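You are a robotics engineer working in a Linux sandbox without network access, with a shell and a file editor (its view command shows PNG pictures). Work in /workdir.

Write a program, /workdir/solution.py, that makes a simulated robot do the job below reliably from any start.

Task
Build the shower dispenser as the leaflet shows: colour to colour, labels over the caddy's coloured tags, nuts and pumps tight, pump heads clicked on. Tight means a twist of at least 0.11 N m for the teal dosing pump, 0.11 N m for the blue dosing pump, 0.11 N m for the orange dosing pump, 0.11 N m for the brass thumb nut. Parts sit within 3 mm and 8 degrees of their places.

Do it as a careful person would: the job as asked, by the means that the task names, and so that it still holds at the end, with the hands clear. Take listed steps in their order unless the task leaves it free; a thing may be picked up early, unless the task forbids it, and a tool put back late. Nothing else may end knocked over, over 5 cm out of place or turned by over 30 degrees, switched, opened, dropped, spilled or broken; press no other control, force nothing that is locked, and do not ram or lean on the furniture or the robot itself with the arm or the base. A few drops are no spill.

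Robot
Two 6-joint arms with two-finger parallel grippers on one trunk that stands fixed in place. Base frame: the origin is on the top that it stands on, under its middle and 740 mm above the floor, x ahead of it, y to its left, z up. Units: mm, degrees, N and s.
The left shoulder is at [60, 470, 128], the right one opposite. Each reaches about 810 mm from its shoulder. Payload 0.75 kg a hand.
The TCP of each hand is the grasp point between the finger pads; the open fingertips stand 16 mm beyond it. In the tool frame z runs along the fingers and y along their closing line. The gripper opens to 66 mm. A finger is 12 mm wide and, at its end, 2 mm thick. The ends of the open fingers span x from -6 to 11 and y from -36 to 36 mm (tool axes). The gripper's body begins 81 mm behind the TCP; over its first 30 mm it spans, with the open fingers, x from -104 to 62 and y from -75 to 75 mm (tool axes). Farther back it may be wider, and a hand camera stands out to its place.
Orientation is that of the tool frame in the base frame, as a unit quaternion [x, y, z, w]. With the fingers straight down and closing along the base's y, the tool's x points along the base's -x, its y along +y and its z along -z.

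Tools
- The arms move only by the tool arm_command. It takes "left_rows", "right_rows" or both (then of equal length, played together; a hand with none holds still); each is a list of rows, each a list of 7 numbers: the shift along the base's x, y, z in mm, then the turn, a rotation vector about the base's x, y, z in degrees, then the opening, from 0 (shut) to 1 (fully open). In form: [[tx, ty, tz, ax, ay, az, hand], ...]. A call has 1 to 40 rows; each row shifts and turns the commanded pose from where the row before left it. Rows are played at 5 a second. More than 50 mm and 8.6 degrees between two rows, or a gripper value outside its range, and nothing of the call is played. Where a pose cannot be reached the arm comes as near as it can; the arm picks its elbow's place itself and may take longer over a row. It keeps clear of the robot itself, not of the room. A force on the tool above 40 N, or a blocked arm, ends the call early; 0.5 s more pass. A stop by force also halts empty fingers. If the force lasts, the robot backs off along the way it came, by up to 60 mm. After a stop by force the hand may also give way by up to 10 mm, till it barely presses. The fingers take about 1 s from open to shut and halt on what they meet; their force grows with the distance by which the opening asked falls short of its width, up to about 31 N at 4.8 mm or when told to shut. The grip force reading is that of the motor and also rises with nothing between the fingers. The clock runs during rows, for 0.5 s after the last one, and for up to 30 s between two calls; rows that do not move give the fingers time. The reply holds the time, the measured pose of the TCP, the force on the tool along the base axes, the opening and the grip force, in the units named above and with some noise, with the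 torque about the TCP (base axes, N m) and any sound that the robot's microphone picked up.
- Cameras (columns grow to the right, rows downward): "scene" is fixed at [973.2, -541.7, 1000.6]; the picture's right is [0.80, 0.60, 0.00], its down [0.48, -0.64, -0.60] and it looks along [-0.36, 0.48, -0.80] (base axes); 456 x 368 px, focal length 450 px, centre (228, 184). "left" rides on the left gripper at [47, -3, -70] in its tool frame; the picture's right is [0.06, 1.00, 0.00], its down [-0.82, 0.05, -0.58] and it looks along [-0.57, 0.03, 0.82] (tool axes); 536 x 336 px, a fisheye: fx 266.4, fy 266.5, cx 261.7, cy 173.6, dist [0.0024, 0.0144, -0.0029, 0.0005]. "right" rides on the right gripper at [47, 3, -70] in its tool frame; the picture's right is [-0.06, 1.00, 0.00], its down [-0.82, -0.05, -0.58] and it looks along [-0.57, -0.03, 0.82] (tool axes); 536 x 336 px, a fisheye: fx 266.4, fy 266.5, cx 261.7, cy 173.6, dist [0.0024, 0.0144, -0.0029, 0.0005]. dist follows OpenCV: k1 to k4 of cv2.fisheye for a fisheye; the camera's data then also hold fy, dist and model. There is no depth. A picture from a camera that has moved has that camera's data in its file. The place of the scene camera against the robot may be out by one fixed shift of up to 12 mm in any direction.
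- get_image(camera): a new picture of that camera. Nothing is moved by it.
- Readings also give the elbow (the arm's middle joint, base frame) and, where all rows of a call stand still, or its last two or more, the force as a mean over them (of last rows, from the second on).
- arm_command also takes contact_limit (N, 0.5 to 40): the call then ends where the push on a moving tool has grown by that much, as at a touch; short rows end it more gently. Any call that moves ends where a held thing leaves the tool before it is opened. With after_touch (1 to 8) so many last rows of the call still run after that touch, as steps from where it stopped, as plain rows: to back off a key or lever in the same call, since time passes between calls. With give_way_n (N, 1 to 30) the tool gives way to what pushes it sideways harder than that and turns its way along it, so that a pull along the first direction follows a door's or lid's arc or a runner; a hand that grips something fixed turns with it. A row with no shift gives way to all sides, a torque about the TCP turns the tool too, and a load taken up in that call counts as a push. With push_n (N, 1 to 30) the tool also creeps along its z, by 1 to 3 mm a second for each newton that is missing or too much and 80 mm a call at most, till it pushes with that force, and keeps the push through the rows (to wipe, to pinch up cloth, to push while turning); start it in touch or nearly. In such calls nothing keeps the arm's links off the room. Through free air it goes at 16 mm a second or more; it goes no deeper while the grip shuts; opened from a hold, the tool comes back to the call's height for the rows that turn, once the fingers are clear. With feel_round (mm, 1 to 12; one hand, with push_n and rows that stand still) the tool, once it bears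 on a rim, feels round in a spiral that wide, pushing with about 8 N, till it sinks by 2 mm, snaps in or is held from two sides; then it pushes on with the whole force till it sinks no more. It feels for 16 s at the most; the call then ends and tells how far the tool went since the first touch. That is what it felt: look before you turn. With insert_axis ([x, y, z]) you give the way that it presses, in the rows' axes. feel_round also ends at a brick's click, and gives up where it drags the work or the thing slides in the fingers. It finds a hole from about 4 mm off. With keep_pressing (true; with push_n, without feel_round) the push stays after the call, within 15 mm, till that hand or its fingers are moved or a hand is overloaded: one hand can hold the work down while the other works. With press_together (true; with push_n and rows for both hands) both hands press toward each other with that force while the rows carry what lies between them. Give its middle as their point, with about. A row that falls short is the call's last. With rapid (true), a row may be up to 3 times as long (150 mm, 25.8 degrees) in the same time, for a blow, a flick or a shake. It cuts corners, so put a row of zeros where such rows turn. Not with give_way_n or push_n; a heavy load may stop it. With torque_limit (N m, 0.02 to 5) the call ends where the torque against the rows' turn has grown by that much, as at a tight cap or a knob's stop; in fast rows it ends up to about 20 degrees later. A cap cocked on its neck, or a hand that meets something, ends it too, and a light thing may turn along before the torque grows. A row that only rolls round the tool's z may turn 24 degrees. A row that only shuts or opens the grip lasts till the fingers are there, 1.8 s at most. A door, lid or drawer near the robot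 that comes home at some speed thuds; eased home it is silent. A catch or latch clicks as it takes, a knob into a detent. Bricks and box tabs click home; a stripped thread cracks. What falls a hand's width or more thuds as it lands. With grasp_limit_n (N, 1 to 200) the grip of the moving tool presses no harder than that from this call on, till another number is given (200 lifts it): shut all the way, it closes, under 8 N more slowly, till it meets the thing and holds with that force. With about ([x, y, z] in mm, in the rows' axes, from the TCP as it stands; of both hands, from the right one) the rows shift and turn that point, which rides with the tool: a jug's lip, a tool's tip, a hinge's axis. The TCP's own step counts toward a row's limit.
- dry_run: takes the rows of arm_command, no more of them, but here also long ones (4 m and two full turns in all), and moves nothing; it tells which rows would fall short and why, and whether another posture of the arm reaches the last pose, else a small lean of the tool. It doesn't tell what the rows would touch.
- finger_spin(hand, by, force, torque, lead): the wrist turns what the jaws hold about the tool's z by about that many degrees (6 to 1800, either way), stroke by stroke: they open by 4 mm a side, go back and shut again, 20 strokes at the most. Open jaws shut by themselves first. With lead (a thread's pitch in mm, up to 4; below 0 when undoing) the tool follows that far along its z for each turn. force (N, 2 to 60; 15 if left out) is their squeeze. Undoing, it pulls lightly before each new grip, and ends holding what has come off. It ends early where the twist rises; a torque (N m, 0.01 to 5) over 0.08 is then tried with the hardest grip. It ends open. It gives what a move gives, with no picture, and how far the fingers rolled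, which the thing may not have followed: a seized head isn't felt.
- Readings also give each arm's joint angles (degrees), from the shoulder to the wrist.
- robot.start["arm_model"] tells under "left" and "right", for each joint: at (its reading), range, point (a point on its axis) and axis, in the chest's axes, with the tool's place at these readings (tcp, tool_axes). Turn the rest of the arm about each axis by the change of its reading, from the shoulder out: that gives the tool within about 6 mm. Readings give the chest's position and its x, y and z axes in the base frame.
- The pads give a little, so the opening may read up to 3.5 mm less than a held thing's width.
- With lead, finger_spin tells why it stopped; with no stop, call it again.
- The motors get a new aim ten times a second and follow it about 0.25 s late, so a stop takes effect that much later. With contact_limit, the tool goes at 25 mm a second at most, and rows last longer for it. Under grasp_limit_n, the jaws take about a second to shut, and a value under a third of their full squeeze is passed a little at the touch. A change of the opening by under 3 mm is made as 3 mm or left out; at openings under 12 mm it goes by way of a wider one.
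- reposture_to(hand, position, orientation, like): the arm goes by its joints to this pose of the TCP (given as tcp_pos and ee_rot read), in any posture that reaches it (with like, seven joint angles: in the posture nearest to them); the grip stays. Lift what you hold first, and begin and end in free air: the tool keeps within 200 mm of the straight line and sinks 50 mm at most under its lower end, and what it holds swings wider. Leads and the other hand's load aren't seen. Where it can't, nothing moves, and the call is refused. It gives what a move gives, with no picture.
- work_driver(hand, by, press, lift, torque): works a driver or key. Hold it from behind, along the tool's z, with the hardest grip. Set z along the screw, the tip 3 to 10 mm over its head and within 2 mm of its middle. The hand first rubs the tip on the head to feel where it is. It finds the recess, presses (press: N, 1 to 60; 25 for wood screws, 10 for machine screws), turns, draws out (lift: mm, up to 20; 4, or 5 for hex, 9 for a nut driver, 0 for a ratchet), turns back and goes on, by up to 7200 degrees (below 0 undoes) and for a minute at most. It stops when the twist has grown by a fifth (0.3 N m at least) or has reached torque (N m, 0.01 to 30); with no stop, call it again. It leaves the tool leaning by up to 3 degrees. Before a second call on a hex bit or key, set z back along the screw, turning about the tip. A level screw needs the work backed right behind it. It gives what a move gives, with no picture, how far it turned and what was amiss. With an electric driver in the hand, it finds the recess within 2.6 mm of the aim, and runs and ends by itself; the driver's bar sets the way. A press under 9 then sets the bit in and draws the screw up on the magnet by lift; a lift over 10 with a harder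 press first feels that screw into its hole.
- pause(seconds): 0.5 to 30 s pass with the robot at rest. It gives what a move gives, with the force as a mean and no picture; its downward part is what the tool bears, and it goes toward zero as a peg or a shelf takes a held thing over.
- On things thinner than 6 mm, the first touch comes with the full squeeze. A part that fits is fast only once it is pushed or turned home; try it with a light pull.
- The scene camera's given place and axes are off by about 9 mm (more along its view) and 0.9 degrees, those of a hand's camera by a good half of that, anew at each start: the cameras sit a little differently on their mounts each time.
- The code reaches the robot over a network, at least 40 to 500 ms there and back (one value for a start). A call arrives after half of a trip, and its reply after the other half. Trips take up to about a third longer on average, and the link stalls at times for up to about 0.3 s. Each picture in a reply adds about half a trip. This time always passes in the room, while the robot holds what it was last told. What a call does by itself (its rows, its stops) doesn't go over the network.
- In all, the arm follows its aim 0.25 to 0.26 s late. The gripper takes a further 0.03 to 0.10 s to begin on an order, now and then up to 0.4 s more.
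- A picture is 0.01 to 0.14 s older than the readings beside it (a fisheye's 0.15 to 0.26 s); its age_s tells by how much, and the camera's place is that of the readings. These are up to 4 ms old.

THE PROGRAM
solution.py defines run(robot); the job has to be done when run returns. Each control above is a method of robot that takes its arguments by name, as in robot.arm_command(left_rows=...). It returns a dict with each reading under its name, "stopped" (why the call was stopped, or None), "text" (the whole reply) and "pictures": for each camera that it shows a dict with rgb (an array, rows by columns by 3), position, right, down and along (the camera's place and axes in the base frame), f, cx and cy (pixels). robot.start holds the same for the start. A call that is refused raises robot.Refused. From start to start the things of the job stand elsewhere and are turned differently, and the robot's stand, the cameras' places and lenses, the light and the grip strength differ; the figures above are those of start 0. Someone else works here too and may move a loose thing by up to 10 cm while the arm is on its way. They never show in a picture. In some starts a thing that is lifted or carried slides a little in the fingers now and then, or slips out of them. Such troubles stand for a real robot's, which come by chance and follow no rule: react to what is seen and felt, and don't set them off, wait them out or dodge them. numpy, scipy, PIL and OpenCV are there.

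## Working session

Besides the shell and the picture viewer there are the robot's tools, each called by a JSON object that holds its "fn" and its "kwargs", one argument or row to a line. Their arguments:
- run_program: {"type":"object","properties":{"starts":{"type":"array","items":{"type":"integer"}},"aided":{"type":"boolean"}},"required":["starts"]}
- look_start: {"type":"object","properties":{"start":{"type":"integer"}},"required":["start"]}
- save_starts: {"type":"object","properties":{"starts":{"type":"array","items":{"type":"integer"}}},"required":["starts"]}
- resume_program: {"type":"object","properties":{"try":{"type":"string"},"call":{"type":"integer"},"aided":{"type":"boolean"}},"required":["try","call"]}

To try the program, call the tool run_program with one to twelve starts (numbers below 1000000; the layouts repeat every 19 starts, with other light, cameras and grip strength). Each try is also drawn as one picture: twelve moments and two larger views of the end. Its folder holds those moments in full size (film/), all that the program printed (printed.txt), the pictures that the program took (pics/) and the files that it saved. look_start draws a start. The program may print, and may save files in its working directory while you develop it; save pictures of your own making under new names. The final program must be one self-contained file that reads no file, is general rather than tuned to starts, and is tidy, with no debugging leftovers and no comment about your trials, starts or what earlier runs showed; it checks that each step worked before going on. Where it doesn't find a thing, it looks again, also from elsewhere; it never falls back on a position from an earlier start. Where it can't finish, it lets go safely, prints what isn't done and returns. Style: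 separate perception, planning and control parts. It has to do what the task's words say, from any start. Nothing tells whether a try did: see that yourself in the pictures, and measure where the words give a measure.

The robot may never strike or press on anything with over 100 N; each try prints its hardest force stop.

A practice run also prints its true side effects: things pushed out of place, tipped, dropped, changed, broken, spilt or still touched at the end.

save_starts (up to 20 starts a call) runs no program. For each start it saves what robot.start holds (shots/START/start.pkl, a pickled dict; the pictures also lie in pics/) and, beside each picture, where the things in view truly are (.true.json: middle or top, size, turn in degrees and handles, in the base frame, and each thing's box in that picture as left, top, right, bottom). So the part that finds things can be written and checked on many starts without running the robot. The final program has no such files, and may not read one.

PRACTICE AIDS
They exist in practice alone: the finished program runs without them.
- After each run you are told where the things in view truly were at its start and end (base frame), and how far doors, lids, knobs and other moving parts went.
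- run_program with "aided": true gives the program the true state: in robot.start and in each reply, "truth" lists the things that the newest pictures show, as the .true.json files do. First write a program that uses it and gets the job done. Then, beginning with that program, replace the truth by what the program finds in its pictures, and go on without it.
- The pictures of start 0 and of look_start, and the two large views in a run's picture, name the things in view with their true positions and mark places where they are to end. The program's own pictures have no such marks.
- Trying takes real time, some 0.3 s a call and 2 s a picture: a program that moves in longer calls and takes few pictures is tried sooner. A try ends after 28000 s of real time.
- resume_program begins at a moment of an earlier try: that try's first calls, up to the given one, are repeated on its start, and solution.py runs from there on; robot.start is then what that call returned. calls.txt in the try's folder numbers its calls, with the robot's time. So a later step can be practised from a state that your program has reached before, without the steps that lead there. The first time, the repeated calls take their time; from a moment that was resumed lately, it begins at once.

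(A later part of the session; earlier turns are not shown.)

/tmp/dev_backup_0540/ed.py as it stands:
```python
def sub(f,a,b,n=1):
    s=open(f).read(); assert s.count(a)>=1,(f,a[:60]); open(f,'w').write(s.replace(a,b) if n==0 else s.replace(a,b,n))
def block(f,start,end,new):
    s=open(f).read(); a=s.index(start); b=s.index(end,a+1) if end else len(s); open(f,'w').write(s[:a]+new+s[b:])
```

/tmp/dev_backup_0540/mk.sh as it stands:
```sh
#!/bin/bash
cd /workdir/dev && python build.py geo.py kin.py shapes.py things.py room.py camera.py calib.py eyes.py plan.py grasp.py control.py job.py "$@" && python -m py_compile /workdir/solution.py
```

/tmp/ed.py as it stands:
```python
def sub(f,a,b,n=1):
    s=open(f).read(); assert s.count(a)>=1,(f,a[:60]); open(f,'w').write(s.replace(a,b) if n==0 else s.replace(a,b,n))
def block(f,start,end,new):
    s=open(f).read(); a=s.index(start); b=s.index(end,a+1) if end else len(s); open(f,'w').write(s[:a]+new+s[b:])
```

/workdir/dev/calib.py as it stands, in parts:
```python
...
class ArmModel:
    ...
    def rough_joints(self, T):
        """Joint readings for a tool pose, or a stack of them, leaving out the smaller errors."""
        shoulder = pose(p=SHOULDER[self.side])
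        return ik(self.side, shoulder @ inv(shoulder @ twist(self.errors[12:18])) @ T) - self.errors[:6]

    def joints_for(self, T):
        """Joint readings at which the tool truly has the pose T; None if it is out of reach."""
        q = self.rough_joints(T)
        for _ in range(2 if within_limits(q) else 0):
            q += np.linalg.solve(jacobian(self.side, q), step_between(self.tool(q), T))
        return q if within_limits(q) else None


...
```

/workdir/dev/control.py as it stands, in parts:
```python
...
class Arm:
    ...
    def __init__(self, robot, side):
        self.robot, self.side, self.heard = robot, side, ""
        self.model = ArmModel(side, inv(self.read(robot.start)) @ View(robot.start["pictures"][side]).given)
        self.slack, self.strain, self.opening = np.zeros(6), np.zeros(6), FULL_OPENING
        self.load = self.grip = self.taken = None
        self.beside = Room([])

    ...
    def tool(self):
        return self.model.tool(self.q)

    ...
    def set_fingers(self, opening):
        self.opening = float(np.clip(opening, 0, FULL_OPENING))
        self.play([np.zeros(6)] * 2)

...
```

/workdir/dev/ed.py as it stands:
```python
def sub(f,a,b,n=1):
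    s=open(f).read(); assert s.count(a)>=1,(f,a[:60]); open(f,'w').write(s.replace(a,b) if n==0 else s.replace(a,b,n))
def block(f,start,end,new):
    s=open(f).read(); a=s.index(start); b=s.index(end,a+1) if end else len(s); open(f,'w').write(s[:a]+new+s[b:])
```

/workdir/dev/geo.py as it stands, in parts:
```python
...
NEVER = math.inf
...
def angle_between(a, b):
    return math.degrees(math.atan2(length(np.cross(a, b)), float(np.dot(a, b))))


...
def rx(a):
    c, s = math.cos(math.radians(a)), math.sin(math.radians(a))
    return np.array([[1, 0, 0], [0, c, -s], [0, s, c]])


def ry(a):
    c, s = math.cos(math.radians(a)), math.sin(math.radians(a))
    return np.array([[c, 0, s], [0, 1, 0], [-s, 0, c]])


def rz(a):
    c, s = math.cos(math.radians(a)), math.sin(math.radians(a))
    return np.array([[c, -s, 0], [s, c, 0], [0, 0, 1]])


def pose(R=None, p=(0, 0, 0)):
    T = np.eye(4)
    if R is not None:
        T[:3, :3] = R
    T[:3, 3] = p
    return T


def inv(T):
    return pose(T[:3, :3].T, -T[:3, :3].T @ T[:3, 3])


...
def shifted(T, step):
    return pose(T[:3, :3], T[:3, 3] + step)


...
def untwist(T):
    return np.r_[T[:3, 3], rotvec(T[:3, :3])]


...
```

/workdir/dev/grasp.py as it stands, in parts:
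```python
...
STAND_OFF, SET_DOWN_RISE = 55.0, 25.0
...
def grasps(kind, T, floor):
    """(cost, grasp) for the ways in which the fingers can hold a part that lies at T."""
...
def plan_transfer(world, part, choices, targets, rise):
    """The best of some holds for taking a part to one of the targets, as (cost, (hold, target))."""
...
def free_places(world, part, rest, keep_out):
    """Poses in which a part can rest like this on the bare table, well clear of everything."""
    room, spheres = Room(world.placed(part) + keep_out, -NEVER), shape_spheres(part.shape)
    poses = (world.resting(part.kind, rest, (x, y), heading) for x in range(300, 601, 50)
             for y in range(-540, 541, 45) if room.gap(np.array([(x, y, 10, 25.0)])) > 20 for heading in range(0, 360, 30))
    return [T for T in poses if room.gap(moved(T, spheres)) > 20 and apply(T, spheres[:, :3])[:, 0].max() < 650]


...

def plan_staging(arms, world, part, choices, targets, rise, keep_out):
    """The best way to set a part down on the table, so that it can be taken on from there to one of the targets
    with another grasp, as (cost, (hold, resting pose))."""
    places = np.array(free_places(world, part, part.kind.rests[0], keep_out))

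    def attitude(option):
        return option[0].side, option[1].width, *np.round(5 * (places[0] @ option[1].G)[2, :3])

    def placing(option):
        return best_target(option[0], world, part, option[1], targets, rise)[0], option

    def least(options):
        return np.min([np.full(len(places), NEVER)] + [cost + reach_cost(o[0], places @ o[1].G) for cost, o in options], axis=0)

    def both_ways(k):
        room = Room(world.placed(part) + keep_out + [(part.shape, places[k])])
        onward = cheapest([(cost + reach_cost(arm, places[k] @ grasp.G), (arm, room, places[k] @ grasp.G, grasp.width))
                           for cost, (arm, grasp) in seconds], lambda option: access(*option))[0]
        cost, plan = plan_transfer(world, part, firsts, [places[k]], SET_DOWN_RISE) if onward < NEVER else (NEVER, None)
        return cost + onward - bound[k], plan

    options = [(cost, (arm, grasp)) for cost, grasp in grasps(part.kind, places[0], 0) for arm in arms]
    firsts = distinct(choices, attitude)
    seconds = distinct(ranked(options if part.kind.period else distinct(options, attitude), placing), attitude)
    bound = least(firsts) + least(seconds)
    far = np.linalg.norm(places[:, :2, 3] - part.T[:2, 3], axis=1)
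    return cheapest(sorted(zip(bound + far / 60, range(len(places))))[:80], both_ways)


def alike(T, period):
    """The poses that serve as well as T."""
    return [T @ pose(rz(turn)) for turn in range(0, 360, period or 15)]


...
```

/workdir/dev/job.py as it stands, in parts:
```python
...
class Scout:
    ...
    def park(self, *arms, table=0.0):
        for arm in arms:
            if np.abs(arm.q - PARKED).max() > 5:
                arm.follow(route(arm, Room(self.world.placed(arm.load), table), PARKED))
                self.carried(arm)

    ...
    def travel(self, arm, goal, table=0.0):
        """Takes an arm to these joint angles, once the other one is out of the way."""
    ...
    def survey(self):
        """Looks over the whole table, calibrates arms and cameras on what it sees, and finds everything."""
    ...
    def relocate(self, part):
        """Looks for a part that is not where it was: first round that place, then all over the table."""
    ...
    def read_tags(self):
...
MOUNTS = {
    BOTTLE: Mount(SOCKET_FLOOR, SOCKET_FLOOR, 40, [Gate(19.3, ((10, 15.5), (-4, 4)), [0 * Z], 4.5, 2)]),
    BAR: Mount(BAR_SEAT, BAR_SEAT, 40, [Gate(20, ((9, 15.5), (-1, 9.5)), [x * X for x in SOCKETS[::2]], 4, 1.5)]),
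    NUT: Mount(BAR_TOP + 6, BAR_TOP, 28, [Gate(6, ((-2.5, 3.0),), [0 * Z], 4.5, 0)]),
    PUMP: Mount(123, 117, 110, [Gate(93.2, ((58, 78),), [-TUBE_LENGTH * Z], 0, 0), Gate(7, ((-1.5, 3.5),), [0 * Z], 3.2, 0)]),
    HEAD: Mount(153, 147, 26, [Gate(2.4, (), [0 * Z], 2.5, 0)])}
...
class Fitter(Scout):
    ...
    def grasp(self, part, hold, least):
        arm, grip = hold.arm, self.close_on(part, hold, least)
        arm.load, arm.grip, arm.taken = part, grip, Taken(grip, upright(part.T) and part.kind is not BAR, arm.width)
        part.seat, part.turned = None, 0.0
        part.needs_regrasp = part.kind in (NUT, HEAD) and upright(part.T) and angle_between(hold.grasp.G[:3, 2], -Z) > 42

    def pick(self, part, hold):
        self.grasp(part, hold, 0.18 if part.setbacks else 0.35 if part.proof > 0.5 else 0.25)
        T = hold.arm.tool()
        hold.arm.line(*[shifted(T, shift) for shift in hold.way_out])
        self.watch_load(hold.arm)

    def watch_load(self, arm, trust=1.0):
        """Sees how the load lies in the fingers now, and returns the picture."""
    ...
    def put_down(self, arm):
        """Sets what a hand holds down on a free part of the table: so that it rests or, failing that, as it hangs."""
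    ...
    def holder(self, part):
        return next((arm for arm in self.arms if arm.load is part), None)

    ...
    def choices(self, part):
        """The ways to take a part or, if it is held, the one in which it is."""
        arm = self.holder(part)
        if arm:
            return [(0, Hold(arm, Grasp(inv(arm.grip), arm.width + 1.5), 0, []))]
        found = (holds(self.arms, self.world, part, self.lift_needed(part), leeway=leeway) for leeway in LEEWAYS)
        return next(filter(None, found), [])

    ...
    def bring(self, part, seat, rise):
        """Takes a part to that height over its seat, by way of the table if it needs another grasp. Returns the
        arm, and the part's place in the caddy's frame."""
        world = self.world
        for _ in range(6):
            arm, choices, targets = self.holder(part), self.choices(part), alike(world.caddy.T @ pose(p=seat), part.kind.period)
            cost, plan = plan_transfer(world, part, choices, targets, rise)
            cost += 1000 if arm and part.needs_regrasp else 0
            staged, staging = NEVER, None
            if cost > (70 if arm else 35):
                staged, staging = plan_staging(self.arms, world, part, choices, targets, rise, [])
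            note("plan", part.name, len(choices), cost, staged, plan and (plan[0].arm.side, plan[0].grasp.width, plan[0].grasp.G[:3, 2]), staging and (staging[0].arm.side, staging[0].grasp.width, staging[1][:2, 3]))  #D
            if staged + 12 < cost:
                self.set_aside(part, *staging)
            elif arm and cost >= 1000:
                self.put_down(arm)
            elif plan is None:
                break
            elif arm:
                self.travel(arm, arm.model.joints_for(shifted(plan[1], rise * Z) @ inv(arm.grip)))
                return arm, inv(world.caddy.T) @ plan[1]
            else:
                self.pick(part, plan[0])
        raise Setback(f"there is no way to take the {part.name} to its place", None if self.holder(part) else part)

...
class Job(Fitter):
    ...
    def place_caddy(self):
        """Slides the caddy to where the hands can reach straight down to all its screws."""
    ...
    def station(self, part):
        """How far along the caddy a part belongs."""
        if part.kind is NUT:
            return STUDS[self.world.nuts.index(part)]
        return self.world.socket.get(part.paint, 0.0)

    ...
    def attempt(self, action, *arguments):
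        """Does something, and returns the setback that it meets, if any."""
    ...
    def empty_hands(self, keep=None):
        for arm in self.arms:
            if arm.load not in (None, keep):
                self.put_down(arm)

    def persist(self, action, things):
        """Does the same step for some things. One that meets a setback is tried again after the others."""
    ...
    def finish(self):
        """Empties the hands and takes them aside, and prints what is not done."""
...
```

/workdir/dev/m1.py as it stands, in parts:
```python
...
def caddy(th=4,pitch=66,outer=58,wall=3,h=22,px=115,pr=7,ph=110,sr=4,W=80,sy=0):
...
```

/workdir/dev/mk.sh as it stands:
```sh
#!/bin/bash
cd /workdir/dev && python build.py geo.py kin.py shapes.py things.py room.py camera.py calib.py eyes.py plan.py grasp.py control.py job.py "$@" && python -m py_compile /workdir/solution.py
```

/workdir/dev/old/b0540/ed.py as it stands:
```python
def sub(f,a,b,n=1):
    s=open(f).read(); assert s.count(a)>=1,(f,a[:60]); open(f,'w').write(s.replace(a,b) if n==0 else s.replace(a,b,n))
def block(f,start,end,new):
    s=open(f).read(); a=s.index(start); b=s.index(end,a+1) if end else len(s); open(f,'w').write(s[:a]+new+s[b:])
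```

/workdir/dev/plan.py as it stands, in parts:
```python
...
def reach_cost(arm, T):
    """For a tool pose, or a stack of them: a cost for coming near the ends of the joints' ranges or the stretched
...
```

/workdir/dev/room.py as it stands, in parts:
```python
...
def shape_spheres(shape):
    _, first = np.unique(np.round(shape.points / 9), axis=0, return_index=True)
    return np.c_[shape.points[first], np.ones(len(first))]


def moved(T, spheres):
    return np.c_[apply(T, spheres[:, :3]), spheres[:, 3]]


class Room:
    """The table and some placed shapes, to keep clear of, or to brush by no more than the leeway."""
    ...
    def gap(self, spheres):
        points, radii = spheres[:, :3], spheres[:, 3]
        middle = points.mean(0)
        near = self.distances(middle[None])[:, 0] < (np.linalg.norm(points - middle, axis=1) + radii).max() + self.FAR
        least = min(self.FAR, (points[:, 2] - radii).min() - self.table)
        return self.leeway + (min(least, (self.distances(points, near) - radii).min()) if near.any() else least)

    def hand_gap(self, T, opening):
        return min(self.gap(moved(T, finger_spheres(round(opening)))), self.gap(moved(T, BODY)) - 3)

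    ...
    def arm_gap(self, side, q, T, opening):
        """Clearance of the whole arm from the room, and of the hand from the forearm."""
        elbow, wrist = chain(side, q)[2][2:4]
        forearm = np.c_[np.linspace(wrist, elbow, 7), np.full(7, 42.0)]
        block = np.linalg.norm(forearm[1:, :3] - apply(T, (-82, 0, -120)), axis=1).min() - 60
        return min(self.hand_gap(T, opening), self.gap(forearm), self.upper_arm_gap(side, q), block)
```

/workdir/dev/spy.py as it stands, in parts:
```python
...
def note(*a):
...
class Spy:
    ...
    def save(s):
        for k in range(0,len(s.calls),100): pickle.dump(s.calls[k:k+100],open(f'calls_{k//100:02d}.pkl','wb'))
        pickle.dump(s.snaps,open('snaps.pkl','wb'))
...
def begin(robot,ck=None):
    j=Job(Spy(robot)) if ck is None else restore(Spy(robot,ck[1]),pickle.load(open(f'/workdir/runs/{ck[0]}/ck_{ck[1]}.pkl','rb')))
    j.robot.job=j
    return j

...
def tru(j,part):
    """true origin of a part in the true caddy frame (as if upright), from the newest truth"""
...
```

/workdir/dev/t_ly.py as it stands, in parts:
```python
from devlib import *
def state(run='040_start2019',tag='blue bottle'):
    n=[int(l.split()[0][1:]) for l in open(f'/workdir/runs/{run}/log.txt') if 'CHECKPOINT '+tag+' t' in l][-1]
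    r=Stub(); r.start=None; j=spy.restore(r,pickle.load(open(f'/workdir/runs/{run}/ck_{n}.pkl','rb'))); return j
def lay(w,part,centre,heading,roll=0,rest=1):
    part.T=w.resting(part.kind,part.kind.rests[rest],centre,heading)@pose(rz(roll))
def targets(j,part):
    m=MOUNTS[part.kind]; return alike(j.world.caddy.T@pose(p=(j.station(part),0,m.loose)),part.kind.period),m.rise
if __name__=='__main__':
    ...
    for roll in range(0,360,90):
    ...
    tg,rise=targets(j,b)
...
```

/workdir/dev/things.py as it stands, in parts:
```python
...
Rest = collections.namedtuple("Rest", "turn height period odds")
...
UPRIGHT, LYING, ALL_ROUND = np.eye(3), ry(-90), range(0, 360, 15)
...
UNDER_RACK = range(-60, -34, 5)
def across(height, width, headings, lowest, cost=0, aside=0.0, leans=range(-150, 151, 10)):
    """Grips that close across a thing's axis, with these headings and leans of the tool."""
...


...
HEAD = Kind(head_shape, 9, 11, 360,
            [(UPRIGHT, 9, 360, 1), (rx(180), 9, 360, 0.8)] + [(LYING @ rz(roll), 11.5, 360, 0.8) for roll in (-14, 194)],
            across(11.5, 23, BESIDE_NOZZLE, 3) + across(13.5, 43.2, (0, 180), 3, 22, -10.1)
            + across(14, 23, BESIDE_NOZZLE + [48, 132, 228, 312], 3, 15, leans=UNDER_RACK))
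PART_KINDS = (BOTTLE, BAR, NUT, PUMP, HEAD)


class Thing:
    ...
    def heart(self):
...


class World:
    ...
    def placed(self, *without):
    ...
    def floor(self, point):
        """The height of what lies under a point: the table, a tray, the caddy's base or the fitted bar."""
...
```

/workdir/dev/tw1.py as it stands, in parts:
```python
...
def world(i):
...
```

```bash
cd /workdir/dev; mkdir -p old/b0755 && cp *.py old/b0755/; grep -H "left the tool\|slipped out" ../runs/0*/printed.txt | cut -d/ -f3 | uniq -c | tr '\n' ' '; echo; grep -H "relocate" ../runs/0*/log.txt | grep -v " pump False\| pump True" | grep -v "\[-\?0.0 -\?0.0 1.0\]" | cut -c9-150 | head -20
cat > e_d.py <<'EOF'
from ed import *
sub('grasp.py', '''def plan_staging(arms, world, part, choices, targets, rise, keep_out):
''', '''def plan_staging(arms, world, part, choices, targets, rise, keep_out, rest=None):
''', 1)
sub('grasp.py', "    places = np.array(free_places(world, part, part.kind.rests[0], keep_out))\n", "    places = np.array(free_places(world, part, rest or part.kind.rests[0], keep_out))\n", 1)
sub('grasp.py', '''def alike(T, period):
''', '''def plan_detour(arms, world, part, choices):
    """For a part that has fallen awkwardly: the best way to set it down as it lies, or on another side, so that it can
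    be staged from there, as (cost, (hold, resting pose))."""
    stages = free_places(world, part, part.kind.rests[0], [])[::5]
    as_it_lies = Rest(part.T[:3, :3], part.heart()[2] - world.floor(part.heart()), 360, 1)
    return min((plan_staging(arms, world, part, choices, stages, SET_DOWN_RISE, [], rest)
                for rest in [as_it_lies] + part.kind.rests[1:]), key=lambda plan: plan[0])


def alike(T, period):
''', 1)
EOF
python e_d.py; cat >> t_ly.py <<'EOF'
    t=time.time(); c,p=plan_detour(j.arms,w,b,ch); print(c,time.time()-t,p[1]); b.T=p[1]; ch=j.choices(b)
    print(plan_transfer(w,b,ch,tg,rise)[0]); t=time.time(); c,p=plan_staging(j.arms,w,b,ch,tg,rise,[]); print(c,time.time()-t,p[0].grasp.width,angle_between(p[0].grasp.G[:3,2],-Z))
EOF
python t_ly.py | tail -7
```

```text
      1 016_start15       1 018_start15       1 029_start35       1 029_start37       1 030_start40       1 039_start1996       1 043_start1007       1 045_start1012 
025_start1/log.txt:#1067 relocate blue pump head False 0.29 [675.3 717.5 14.4] [-0.9 0.5 -0.0] || true [ -0.6  -5.  138. ] yaw 0 tilt 78 caddy
025_start1/log.txt:#1093 relocate blue pump head True 0.00 False False || true [ -0.6  -5.  138. ] yaw 0 tilt 78 caddy [320.0, -11.0] 81.0
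025_start1/log.txt:#1181 relocate blue pump head True 0.00 False False || true [ -0.6  -5.  138. ] yaw 0 tilt 78 caddy [320.0, -11.0] 81.0
025_start1/log.txt:#1215 relocate blue pump head True 0.00 False False || true [ -0.6  -5.  138. ] yaw 0 tilt 78 caddy [320.0, -11.0] 81.0
025_start1/log.txt:#1249 relocate blue pump head True 0.00 False False || true [ -0.6  -5.  138. ] yaw 0 tilt 78 caddy [320.0, -11.0] 81.0
025_start1/log.txt:#1283 relocate blue pump head True 0.00 False False || true [ -0.6  -5.  138. ] yaw 0 tilt 78 caddy [320.0, -11.0] 81.0
025_start1/log.txt:    self.relocate(part)
025_start1/log.txt:  File "solution.py", line 1946, in relocate
025_start6/log.txt:#424 relocate first nut False 0.00 False False || true [-108.9    3.8  120. ] yaw 13 tilt 86 caddy [334.0, -38.0] 92.0
025_start6/log.txt:#450 relocate first nut True 0.00 False False || true [-108.9    3.8  120. ] yaw 13 tilt 86 caddy [334.0, -38.0] 92.0
025_start6/log.txt:#476 relocate first nut True 0.00 False False || true [-108.9    3.8  120. ] yaw 13 tilt 86 caddy [334.0, -38.0] 92.0
025_start6/log.txt:#510 relocate first nut True 0.00 False False || true [-108.9    3.8  120. ] yaw 13 tilt 86 caddy [334.0, -38.0] 92.0
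025_start6/log.txt:    self.relocate(part)
025_start6/log.txt:  File "solution.py", line 1946, in relocate
031_start383/log.txt:#764 relocate orange pump head False 0.00 False False || true [426.0, 383.0, 13.0] yaw 133.0 tilt 0
033_start385/log.txt:    self.relocate(part)
033_start385/log.txt:  File "solution.py", line 2085, in relocate
040_start2023/log.txt:#879 relocate orange pump head False 0.00 False False || true [ 74.6   4.5 153. ] yaw -10 tilt 52 caddy [344.0, 33.0] 86
040_start2023/log.txt:#904 relocate orange pump head True 0.00 False False || true [ 74.6   4.5 153. ] yaw -10 tilt 52 caddy [344.0, 33.0] 86.
040_start2023/log.txt:#929 relocate orange pump head True 0.00 False False || true [ 74.6   4.5 153. ] yaw -10 tilt 52 caddy [344.0, 33.0] 86.
inf 1.0916976928710938
37.19582398258334 6.12220311164856 [[  -0.    -0.    -1.   355. ]
 [   1.     0.    -0.  -268.1]
 [   0.    -1.     0.    24. ]
 [   0.     0.     0.     1. ]]
inf
24.13815970891305 1.2545814514160156 24 59.99999999999997
```

```bash
cd /workdir/dev; cat > e_d2.py <<'EOF'
from ed import *
sub('job.py', '''                staged, staging = plan_staging(self.arms, world, part, choices, targets, rise, [])
''', '''                staged, staging = plan_staging(self.arms, world, part, choices, targets, rise, [])
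            if min(cost, staged) == NEVER and choices and not arm:
                staged, staging = plan_detour(self.arms, world, part, choices)
''', 1)
EOF
python e_d2.py; cat > t_drop.py <<'EOF'
from t_ly import *
import sys
from multiprocessing import Pool
cv2.setNumThreads(1)
SET={'bottle':('blue bottle',lambda w:w.bottles[2],(300,560,-380,160),(1,)),'head':('teal pump head',lambda w:w.heads[1],(300,560,-40,400),(1,2,3)),
     'nut':('first nut',lambda w:w.nuts[1],(300,560,-40,400),(0,1)),'pump':('blue pump',lambda w:w.pumps[2],(300,560,-40,300),(0,))}
def one(a):
    kind,k=a; tag,get,(x0,x1,y0,y1),rests=SET[kind]; g=np.random.default_rng(k)
    j=state(('040_start2019','040_start2018','039_start2003','032_start380')[k%4],tag); w=j.world; p=get(w); p.seat=None
    room=Room(w.placed(p),-NEVER)
    while True:
        rest=int(g.choice(rests)); h=g.uniform(0,360); lay(w,p,(g.uniform(x0,x1),g.uniform(y0,y1)),h,90*g.integers(4)*(kind=='bottle'),rest)
        if room.gap(moved(shifted(p.T,3*Z),shape_spheres(p.shape)))>0: break
    t=time.time(); ch=j.choices(p); tg,rise=targets(j,p); out=[]
    for step in range(3):
        c=plan_transfer(w,p,ch,tg,rise)[0]; s=plan_staging(j.arms,w,p,ch,tg,rise,[])[0] if c>35 else NEVER
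        out.append(f'{p.heart()[:2].round()} h{h:.0f} n{len(ch)} {c:.0f}/{s:.0f}')
        if min(c,s)<NEVER or not ch: break
        d,plan=plan_detour(j.arms,w,p,ch); out.append(f'detour {d:.0f}')
        if not plan: break
        p.T=plan[1]; ch=j.choices(p)
    ok=min(c,s)<NEVER
    if not ok or step or min(c,s)>70: print(kind,k,'rest',rest,'caddy',w.caddy.T[:2,3].round(),*out,'OK' if ok else 'FAIL',f'{time.time()-t:.0f}s',flush=True)
    return ok
if __name__=='__main__':
    for kind in sys.argv[2:]:
        with Pool(2) as P: print(kind,sum(P.map(one,[(kind,k) for k in range(int(sys.argv[1]))],1)))
EOF
time python t_drop.py 40 bottle head
```

```text
bottle 1 rest 1 caddy [342.  36.] [ 547. -302.] h184 n6 inf/inf detour 32 [ 300. -405.] h184 n44 inf/28 OK 10s
bottle 3 rest 1 caddy [342.  35.] [ 549. -227.] h266 n5 inf/inf detour 32 [ 550. -495.] h266 n46 inf/26 OK 10s
bottle 14 rest 1 caddy [355.  30.] [468.  17.] h23 n1 inf/inf detour 46 [ 500. -135.] h23 n22 inf/25 OK 8s
bottle 15 rest 1 caddy [342.  35.] [444. 128.] h304 n3 inf/inf detour 31 [500. 135.] h304 n28 inf/14 OK 8s
bottle 24 rest 1 caddy [359.  26.] [493.  63.] h31 n3 inf/71 OK 2s
bottle 22 rest 1 caddy [355.  30.] [557.  80.] h165 n2 inf/inf detour 33 [500.  45.] h165 n31 74/22 OK 6s
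bottle 30 rest 1 caddy [355.  30.] [499. -50.] h172 n2 inf/inf detour 45 [ 500. -135.] h172 n34 inf/20 OK 7s
bottle 33 rest 1 caddy [342.  36.] [448. 110.] h160 n3 inf/inf detour 32 [300. 315.] h160 n37 35/inf OK 8s
bottle 34 rest 1 caddy [355.  30.] [505.  96.] h174 n6 inf/inf detour 33 [300. 270.] h174 n38 inf/15 OK 8s
bottle 38 rest 1 caddy [355.  30.] [491. -18.] h26 n1 inf/inf detour 45 [550. -45.] h26 n7 inf/27 OK 8s
bottle 40
head 0 rest 1 caddy [352.  29.] [458. 281.] h329 n0 inf/inf FAIL 1s
head 1 rest 2 caddy [330.  56.] [337. 377.] h342 n0 inf/inf FAIL 1s
head 2 rest 3 caddy [353.  30.] [512.   0.] h107 n0 inf/inf FAIL 1s
head 3 rest 3 caddy [334.  49.] [508. 216.] h85 n0 inf/inf FAIL 1s
head 4 rest 3 caddy [352.  29.] [554.  -4.] h184 n0 inf/inf FAIL 1s
head 5 rest 3 caddy [330.  56.] [434.  86.] h291 n0 inf/inf FAIL 1s
head 6 rest 2 caddy [353.  30.] [475. 105.] h228 n0 inf/inf FAIL 1s
head 7 rest 3 caddy [334.  49.] [502.  59.] h323 n0 inf/inf FAIL 1s
head 8 rest 3 caddy [352.  29.] [383. 307.] h355 n0 inf/inf FAIL 1s
head 9 rest 2 caddy [330.  56.] [457. 302.] h103 n0 inf/inf FAIL 1s
head 10 rest 3 caddy [353.  30.] [515.  26.] h75 n0 inf/inf FAIL 1s
head 11 rest 1 caddy [334.  49.] [456. -27.] h180 n0 inf/inf FAIL 1s
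head 12 rest 2 caddy [352.  29.] [474.  11.] h83 n0 inf/inf FAIL 1s
head 13 rest 3 caddy [330.  56.] [511.  75.] h308 n0 inf/inf FAIL 1s
head 14 rest 1 caddy [353.  30.] [483. 338.] h130 n0 inf/inf FAIL 1s
head 15 rest 3 caddy [334.  49.] [390. -20.] h294 n0 inf/inf FAIL 1s
head 16 rest 1 caddy [352.  29.] [527. 336.] h8 n0 inf/inf FAIL 1s
head 17 rest 3 caddy [330.  56.] [445. 122.] h58 n0 inf/inf FAIL 1s
head 18 rest 3 caddy [353.  30.] [547. -29.] h320 n0 inf/inf FAIL 1s
head 19 rest 2 caddy [334.  49.] [503. 197.] h259 n0 inf/inf FAIL 1s
head 20 rest 1 caddy [352.  29.] [326. 394.] h26 n0 inf/inf FAIL 1s
head 21 rest 1 caddy [330.  56.] [485.  -1.] h218 n0 inf/inf FAIL 1s
head 22 rest 3 caddy [353.  30.] [323. 247.] h72 n0 inf/inf FAIL 1s
head 23 rest 1 caddy [334.  49.] [408. 114.] h169 n0 inf/inf FAIL 1s
head 24 rest 2 caddy [352.  29.] [449. 183.] h146 n0 inf/inf FAIL 1s
head 25 rest 1 caddy [330.  56.] [558. 306.] h70 n0 inf/inf FAIL 1s
head 26 rest 3 caddy [353.  30.] [318. 274.] h84 n0 inf/inf FAIL 1s
head 27 rest 1 caddy [334.  49.] [405.  40.] h340 n0 inf/inf FAIL 1s
head 28 rest 2 caddy [352.  29.] [499. -26.] h319 n0 inf/inf FAIL 1s
head 29 rest 3 caddy [330.  56.] [435.  77.] h182 n0 inf/inf FAIL 1s
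head 30 rest 1 caddy [353.  30.] [324. 221.] h154 n0 inf/inf FAIL 1s
head 31 rest 2 caddy [334.  49.] [475. 168.] h24 n0 inf/inf FAIL 1s
head 32 rest 2 caddy [352.  29.] [551. 255.] h350 n0 inf/inf FAIL 1s
head 33 rest 3 caddy [330.  56.] [536.  72.] h205 n0 inf/inf FAIL 1s
head 34 rest 1 caddy [353.  30.] [363. 246.] h314 n0 inf/inf FAIL 1s
head 35 rest 1 caddy [334.  49.] [543. 377.] h165 n0 inf/inf FAIL 1s
head 36 rest 2 caddy [352.  29.] [532. 137.] h143 n0 inf/inf FAIL 1s
head 38 rest 1 caddy [353.  30.] [487. 239.] h90 n0 inf/inf FAIL 1s
head 37 rest 1 caddy [330.  56.] [318. 269.] h238 n0 inf/inf FAIL 1s
head 39 rest 2 caddy [334.  49.] [358. 172.] h83 n0 inf/inf FAIL 1s
head 0
real	1m24.277s
user	2m39.176s
sys	0m1.324s
```

```bash
cd /workdir/dev; cat > /workdir/dev/t_x.py <<'EOF'
from t_ly import *
j=state('040_start2019','teal pump head'); w=j.world; p=w.heads[1]
for rest in range(4):
    lay(w,p,(500,100),100,0,rest); G=list(grasps(p.kind,p.T,w.floor(p.heart()))); room=Room(w.placed())
    print(rest,p.heart(),len(G),len(j.choices(p)),np.sort([room.hand_gap(p.T@g.G,g.width+9) for c,g in G])[::-1][:5],np.sort([reach_cost(j.arms[0],p.T@g.G) for c,g in G])[:5])
EOF
python t_x.py; grep -n "def heart" -A3 things.py
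```

```text
0 [500. 100.   9.] 214 36 [3. 3. 3. 3. 3.] [0. 0. 0. 0. 0.]
1 [500. 100.   9.] 0 0 [] []
2 [500.  100.   11.5] 0 0 [] []
3 [500.  100.   11.5] 0 0 [] []
196:    def heart(self):
197-        return apply(self.T, self.kind.heart)
198-
199-
```

```bash
cd /workdir/dev; cat > e_d3.py <<'EOF'
from ed import *
sub('things.py', '''            [(UPRIGHT, 9, 360, 1), (rx(180), 9, 360, 0.8)] + [(LYING @ rz(roll), 11.5, 360, 0.8) for roll in (-14, 194)],
''', '''            [(UPRIGHT, 9, 360, 1), (rx(180), 9, 360, 0.8)] + [(LYING @ rz(roll), 11.5, 360, 0.8) for roll in (-14, 90, 194)],
''', 1)
sub('things.py', '''3, 15, leans=UNDER_RACK))
PART_KINDS''', '''3, 15, leans=UNDER_RACK)
            + across(5, 23, (90, 270), 3, 30, leans=range(120, 241, 10))
            + [grip._replace(G=pose(rz(turn)) @ grip.G) for turn in (-14, 14) for grip in across(16, 43, (0, 180), 3, 40, -10)])
PART_KINDS''', 1)
EOF
python e_d3.py; sed -i 's/range(4)/range(5)/; s/print(rest,/print(rest,-p.T[:3,1],/' t_x.py; python t_x.py; sed -i 's/(1,2,3))/(1,2,4,2,4,3))/' t_drop.py; time python t_drop.py 24 head nut pump | cut -c1-170
```

```text
0 [ 1.   0.2 -0. ] [500. 100.   9.] 274 57 [3. 3. 3. 3. 3.] [0. 0. 0. 0. 0.]
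1 [-1.  -0.2 -0. ] [500. 100.   9.] 26 4 [2.5 2.5 2.5 2.5 2.5] [0. 0. 0. 0. 0.]
2 [ 1.   0.2 -0.2] [500.  100.   11.5] 18 8 [2.5 2.5 2.5 2.5 2.5] [0. 0. 0. 0. 0.]
3 [0. 0. 1.] [500.  100.   11.5] 25 12 [2.5 2.5 2.5 2.5 2.5] [0. 0. 0. 0. 0.]
4 [-1.  -0.2 -0.2] [500.  100.   11.5] 18 7 [2.5 2.5 2.5 2.5 2.5] [0. 0. 0. 0. 0.]
head 0 rest 2 caddy [352.  29.] [458. 281.] h329 n2 inf/inf detour 106 [500. 135.] h329 n10 51/54 OK 5s
head 1 rest 4 caddy [330.  56.] [337. 377.] h342 n1 inf/inf detour 110 [300. 360.] h342 n8 inf/55 OK 6s
head 3 rest 4 caddy [334.  49.] [508. 216.] h85 n5 inf/inf detour 103 [500. 180.] h85 n14 inf/54 OK 6s
head 4 rest 4 caddy [352.  29.] [554.  -4.] h184 n0 inf/inf FAIL 1s
head 2 rest 3 caddy [353.  30.] [512.   0.] h107 n10 inf/inf detour 40 [500.   0.] h107 n13 inf/31 OK 9s
head 6 rest 4 caddy [353.  30.] [475. 105.] h228 n8 inf/72 OK 2s
head 5 rest 4 caddy [330.  56.] [434.  86.] h291 n2 inf/inf detour 112 [500. 135.] h291 n10 inf/58 OK 7s
head 7 rest 3 caddy [334.  49.] [502.  59.] h323 n1 inf/inf detour 39 [500.  45.] h323 n9 inf/30 OK 7s
head 9 rest 4 caddy [330.  56.] [457. 302.] h103 n0 inf/inf FAIL 1s
head 8 rest 4 caddy [352.  29.] [383. 307.] h355 n1 inf/inf detour 138 [300. 360.] h355 n6 inf/57 OK 6s
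head 11 rest 1 caddy [334.  49.] [456. -27.] h180 n16 inf/inf detour 75 [450. -45.] h180 n17 inf/32 OK 7s
head 13 rest 3 caddy [330.  56.] [511.  75.] h308 n2 inf/inf detour 39 [500.  90.] h308 n4 inf/32 OK 8s
head 15 rest 3 caddy [334.  49.] [390. -20.] h294 n0 inf/inf FAIL 1s
head 14 rest 1 caddy [353.  30.] [483. 338.] h130 n3 inf/inf detour inf FAIL 4s
head 16 rest 1 caddy [352.  29.] [527. 336.] h8 n12 inf/inf detour inf FAIL 4s
head 17 rest 4 caddy [330.  56.] [445. 122.] h58 n2 inf/inf detour 111 [500. 135.] h58 n12 inf/58 OK 7s
head 20 rest 3 caddy [352.  29.] [332. 190.] h166 n0 inf/inf FAIL 1s
head 18 rest 4 caddy [353.  30.] [547. -29.] h320 n2 inf/inf detour 105 [550.   0.] h320 n4 inf/59 OK 6s
head 21 rest 2 caddy [330.  56.] [485.  -1.] h218 n2 inf/inf detour 105 [500. -45.] h218 n12 51/56 OK 6s
head 22 rest 4 caddy [353.  30.] [323. 247.] h72 n2 inf/inf detour 108 [300. 270.] h72 n8 inf/56 OK 6s
head 23 rest 1 caddy [334.  49.] [408. 114.] h169 n0 inf/inf FAIL 1s
head 17
nut 4 rest 1 caddy [356.  24.] [554.  -4.] h184 n1 inf/inf detour 36 [500.   0.] h184 n11 12/inf OK 1s
nut 2 rest 1 caddy [355.  25.] [512.   0.] h107 n7 inf/inf detour 27 [500.   0.] h107 n11 27/inf OK 2s
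nut 5 rest 1 caddy [343.  34.] [434.  86.] h291 n0 inf/inf FAIL 0s
nut 15 rest 1 caddy [337.  28.] [390. -20.] h294 n1 inf/inf detour inf FAIL 2s
nut 17 rest 1 caddy [343.  34.] [445. 122.] h58 n1 inf/inf detour 39 [300. 315.] h58 n10 13/inf OK 2s
nut 20 rest 1 caddy [356.  24.] [332. 190.] h166 n0 inf/inf FAIL 0s
nut 22 rest 1 caddy [355.  25.] [323. 247.] h72 n4 inf/inf detour 31 [300. 405.] h72 n15 13/inf OK 2s
nut 21
pump 24
real	1m56.043s
user	3m45.857s
sys	0m1.925s
```

```bash
cd /workdir/dev; cat > m_d.py <<'EOF'
from spy import *
def tumble(j,part,spot,tilt,g,high):
    """drops a part, tilted"""
    ch=j.choices(part); j.pick(part,ch[0][1]); arm=j.holder(part); room=Room(j.world.placed(part))
    for k in range(4000):
        T=pose(rz(g.uniform(0,360))@ry(tilt)@rz(g.uniform(0,360)),(*spot,high+k/40))@pose(p=-part.kind.heart); tool=T@inv(arm.grip)
        if reach_cost(arm,tool)<12 and abs(tool[2,1])<.3 and room.arm_gap(arm.side,arm.model.rough_joints(tool),tool,66)>12: break
    j.travel(arm,arm.model.joints_for(tool)); arm.set_fingers(60); part.T,arm.load=T,None
    j.robot.pause(seconds=2); j.park(arm); note('DROPPED',part.name,T[:3,3],tru(j,part))
def fetch(j,part):
    if part.T is None: j.relocate(part)
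    m=MOUNTS[part.kind]; arm,local=j.bring(part,(j.station(part),0,m.loose),m.rise); j.watch_load(arm)
    note('HELD',untwist(inv(j.world.caddy.T)@part.T),tru(j,part)); j.put_down(arm)
def run(robot):
    j=begin(robot); w=j.world; g=np.random.default_rng(int(robot.start['pictures']['scene']['rgb'].sum()))
    try:
        j.persist(lambda _: j.survey(), [w.caddy]); j.persist(j.read_label, w.bottles)
        j.persist(lambda _: j.place_caddy(), [w.caddy]); j.persist(lambda _: j.read_tags(), [w.caddy])
        for part,spot,tilt,high,act in ((w.bottles[g.integers(3)],(490,-100),45,80,j.fit),(w.heads[0],(490,90),75,50,lambda p:fetch(j,p)),(w.nuts[1],(500,90),75,40,lambda p:fetch(j,p))):
            try:
                j.empty_hands(); tumble(j,part,spot,tilt,g,high); j.attempt(j.recover,part); j.persist(act,[part]); note('RESULT ok',part.name,tru(j,part))
            except Exception: note('RESULT failed',part.name,traceback.format_exc()[-300:])
        j.finish()
    finally: j.robot.save()
EOF
./mk.sh spy.py m_d.py
```

```text
(no output)
```

{"fn": "run_program", "kwargs": {
  "starts": [3007,3008,3010],
  "aided": true
}}

```text
start 3007: the program ran to its end; ended at 649 s after 288 calls; force stops 0; side effects: none; picture: runs/046_start3007/film.png
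truly, at the start (base frame, mm): dispenser caddy middle [489.0, -8.0, 64.0], turned 99.0 degrees; teal pump bottle middle [600.0, -311.0, 65.0], turned 93.0 degrees; blue pump bottle middle [503.0, -314.0, 65.0], turned -174.0 degrees; orange pump bottle middle [437.0, -319.0, 65.0], turned 93.0 degrees; locking bar middle [537.0, -434.0, 19.0], turned -177.0 degrees; teal dosing pump middle [560.0, 438.0, 19.0], turned 79.0 degrees; teal pump head middle [484.0, 258.0, 13.0], turned 75.0 degrees; blue dosing pump middle [370.0, 410.0, 19.0], turned -162.0 degrees; blue pump head middle [455.0, 337.0, 13.0], turned -48.0 degrees; orange dosing pump middle [584.0, 215.0, 20.0], turned 151.0 degrees; orange pump head middle [498.0, 418.0, 13.0], turned 166.0 degrees; brass thumb nut middle [558.0, 264.0, 12.0], turned 75.0 degrees; brass thumb nut middle [579.0, 342.0, 12.0], turned 75.0 degrees; dispenser leaflet middle [204.0, 15.0, 133.0], turned 89.0 degrees; pump parts tray middle [496.0, 323.0, 49.0], turned 75.0 degrees; pump bottle tray middle [533.0, -364.0, 8.0], turned 93.0 degrees
truly, at the end (base frame, mm): dispenser caddy middle [352.0, 23.0, 64.0], turned 89.0 degrees; teal pump bottle middle [351.0, -43.0, 70.0], turned 88.0 degrees; blue pump bottle middle [503.0, -314.0, 65.0], turned -174.0 degrees; orange pump bottle middle [437.0, -319.0, 65.0], turned 93.0 degrees; locking bar middle [537.0, -434.0, 19.0], turned -177.0 degrees; teal dosing pump middle [560.0, 438.0, 20.0], turned -8.0 degrees; teal pump head middle [301.0, 435.0, 9.0], turned -178.0 degrees; blue dosing pump middle [371.0, 410.0, 20.0], turned -75.0 degrees; blue pump head middle [454.0, 337.0, 13.0], turned -48.0 degrees; orange dosing pump middle [589.0, 223.0, 20.0],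 turned 161.0 degrees; orange pump head middle [498.0, 418.0, 13.0], turned 166.0 degrees; brass thumb nut middle [300.0, 316.0, 13.0], turned 87.0 degrees; brass thumb nut middle [579.0, 342.0, 12.0], turned 75.0 degrees; pump parts tray middle [496.0, 323.0, 49.0], turned 75.0 degrees; pump bottle tray middle [533.0, -364.0, 8.0], turned 93.0 degrees
Setback: the fingers missed the teal bottle.
Setback: the second nut is not where it was.
Setback: the second nut is not where it was.
Setback: the second nut is not where it was.
Setback: the fingers missed the second nut.
Not done: blue bottle, orange bottle, locking bar, teal pump, blue pump, orange pump, teal pump head, blue pump head, orange pump head, first nut, second nut.

start 3008: the program ran to its end; ended at 615 s after 267 calls; force stops 0; side effects: none; picture: runs/046_start3008/film.png
truly, at the start (base frame, mm): dispenser caddy middle [462.0, -5.0, 64.0], turned 104.0 degrees; teal pump bottle middle [565.0, -292.0, 65.0], turned 107.0 degrees; blue pump bottle middle [499.0, -313.0, 65.0], turned 25.0 degrees; orange pump bottle middle [408.0, -339.0, 65.0], turned 107.0 degrees; locking bar middle [533.0, -427.0, 19.0], turned -163.0 degrees; teal dosing pump middle [332.0, 174.0, 15.0], turned 108.0 degrees; teal pump head middle [515.0, 254.0, 13.0], turned 90.0 degrees; blue dosing pump middle [499.0, 475.0, 15.0], turned -174.0 degrees; blue pump head middle [501.0, 314.0, 13.0], turned 143.0 degrees; orange dosing pump middle [459.0, 143.0, 15.0], turned 1.0 degrees; orange pump head middle [536.0, 411.0, 13.0], turned 90.0 degrees; brass thumb nut middle [585.0, 280.0, 12.0], turned 90.0 degrees; brass thumb nut middle [585.0, 360.0, 12.0], turned 90.0 degrees; pump parts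 tray middle [510.0, 320.0, 49.0], turned 90.0 degrees; dispenser leaflet middle [171.0, -22.0, 133.0], turned 87.0 degrees; pump bottle tray middle [513.0, -360.0, 8.0], turned 107.0 degrees
truly, at the end (base frame, mm): dispenser caddy middle [340.0, 34.0, 64.0], turned 90.0 degrees; teal pump bottle middle [340.0, -33.0, 70.0], turned 91.0 degrees; blue pump bottle middle [499.0, -313.0, 65.0], turned 25.0 degrees; orange pump bottle middle [408.0, -339.0, 65.0], turned 107.0 degrees; locking bar middle [533.0, -427.0, 19.0], turned -163.0 degrees; teal dosing pump middle [326.0, 386.0, 16.0], turned 149.0 degrees; teal pump head middle [306.0, -549.0, 9.0], turned -177.0 degrees; blue dosing pump middle [499.0, 475.0, 15.0], turned -174.0 degrees; blue pump head middle [502.0, 315.0, 13.0], turned 143.0 degrees; orange dosing pump middle [544.0, 171.0, 16.0], turned -118.0 degrees; orange pump head middle [537.0, 412.0, 13.0], turned 90.0 degrees; brass thumb nut middle [585.0, 281.0, 12.0], turned 90.0 degrees; brass thumb nut middle [305.0, -451.0, 8.0], turned -62.0 degrees; pump parts tray middle [510.0, 321.0, 49.0], turned 90.0 degrees; pump bottle tray middle [513.0, -360.0, 8.0], turned 107.0 degrees
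Setback: the orange pump is not where it was.
Not done: blue bottle, orange bottle, locking bar, teal pump, blue pump, orange pump, teal pump head, blue pump head, orange pump head, first nut, second nut.

start 3010: the program ran to its end; ended at 806 s after 310 calls; force stops 0; side effects: none; picture: runs/046_start3010/film.png
truly, at the start (base frame, mm): dispenser caddy middle [449.0, -5.0, 64.0], turned 77.0 degrees; teal pump bottle middle [612.0, -295.0, 65.0], turned 82.0 degrees; blue pump bottle middle [531.0, -284.0, 65.0], turned 82.0 degrees; orange pump bottle middle [450.0, -272.0, 65.0], turned 82.0 degrees; locking bar middle [526.0, -404.0, 19.0], turned 172.0 degrees; teal dosing pump middle [684.0, 80.0, 15.0], turned 77.0 degrees; teal pump head middle [530.0, 260.0, 13.0], turned 92.0 degrees; blue dosing pump middle [653.0, 395.0, 19.0], turned -25.0 degrees; blue pump head middle [474.0, 358.0, 13.0], turned -18.0 degrees; orange dosing pump middle [538.0, 449.0, 15.0], turned 44.0 degrees; orange pump head middle [525.0, 392.0, 13.0], turned 92.0 degrees; brass thumb nut middle [598.0, 288.0, 12.0], turned 92.0 degrees; brass thumb nut middle [596.0, 368.0, 12.0], turned 92.0 degrees; pump parts tray middle [522.0, 326.0, 49.0], turned 92.0 degrees; pump bottle tray middle [536.0, -335.0, 8.0], turned 82.0 degrees; dispenser leaflet middle [191.0, -53.0, 133.0], turned 97.0 degrees
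truly, at the end (base frame, mm): dispenser caddy middle [355.0, 29.0, 64.0], turned 90.0 degrees; teal pump bottle middle [612.0, -295.0, 65.0], turned 82.0 degrees; blue pump bottle middle [355.0, 30.0, 70.0], turned 90.0 degrees; orange pump bottle middle [450.0, -272.0, 65.0], turned 82.0 degrees; locking bar middle [526.0, -404.0, 19.0], turned 172.0 degrees; teal dosing pump middle [684.0, 80.0, 15.0], turned 77.0 degrees; teal pump head middle [484.0, 71.0, 9.0], turned 64.0 degrees; blue dosing pump middle [652.0, 396.0, 20.0], turned -62.0 degrees; blue pump head middle [474.0, 358.0, 13.0], turned -18.0 degrees; orange dosing pump middle [538.0, 449.0, 15.0], turned 44.0 degrees; orange pump head middle [525.0, 392.0, 13.0], turned 92.0 degrees; brass thumb nut middle [599.0, 288.0, 12.0], turned 92.0 degrees; brass thumb nut middle [558.0, 172.0, 13.0], turned 39.0 degrees; pump parts tray middle [522.0, 326.0, 49.0], turned 92.0 degrees; pump bottle tray middle [536.0, -335.0, 8.0], turned 82.0 degrees
Setback: the teal pump head is not where it was.
Setback: the teal pump head is not where it was.
Setback: the teal pump head is not where it was.
Setback: the teal pump head is not where it was.
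Setback: the teal pump head is not where it was.
Setback: the second nut is not where it was.
Setback: the fingers missed the second nut.
Setback: the second nut is not where it was.
Setback: the fingers missed the second nut.
Setback: the fingers missed the second nut.
Not done: teal bottle, orange bottle, locking bar, teal pump, blue pump, orange pump, teal pump head, blue pump head, orange pump head, first nut, second nut.
```

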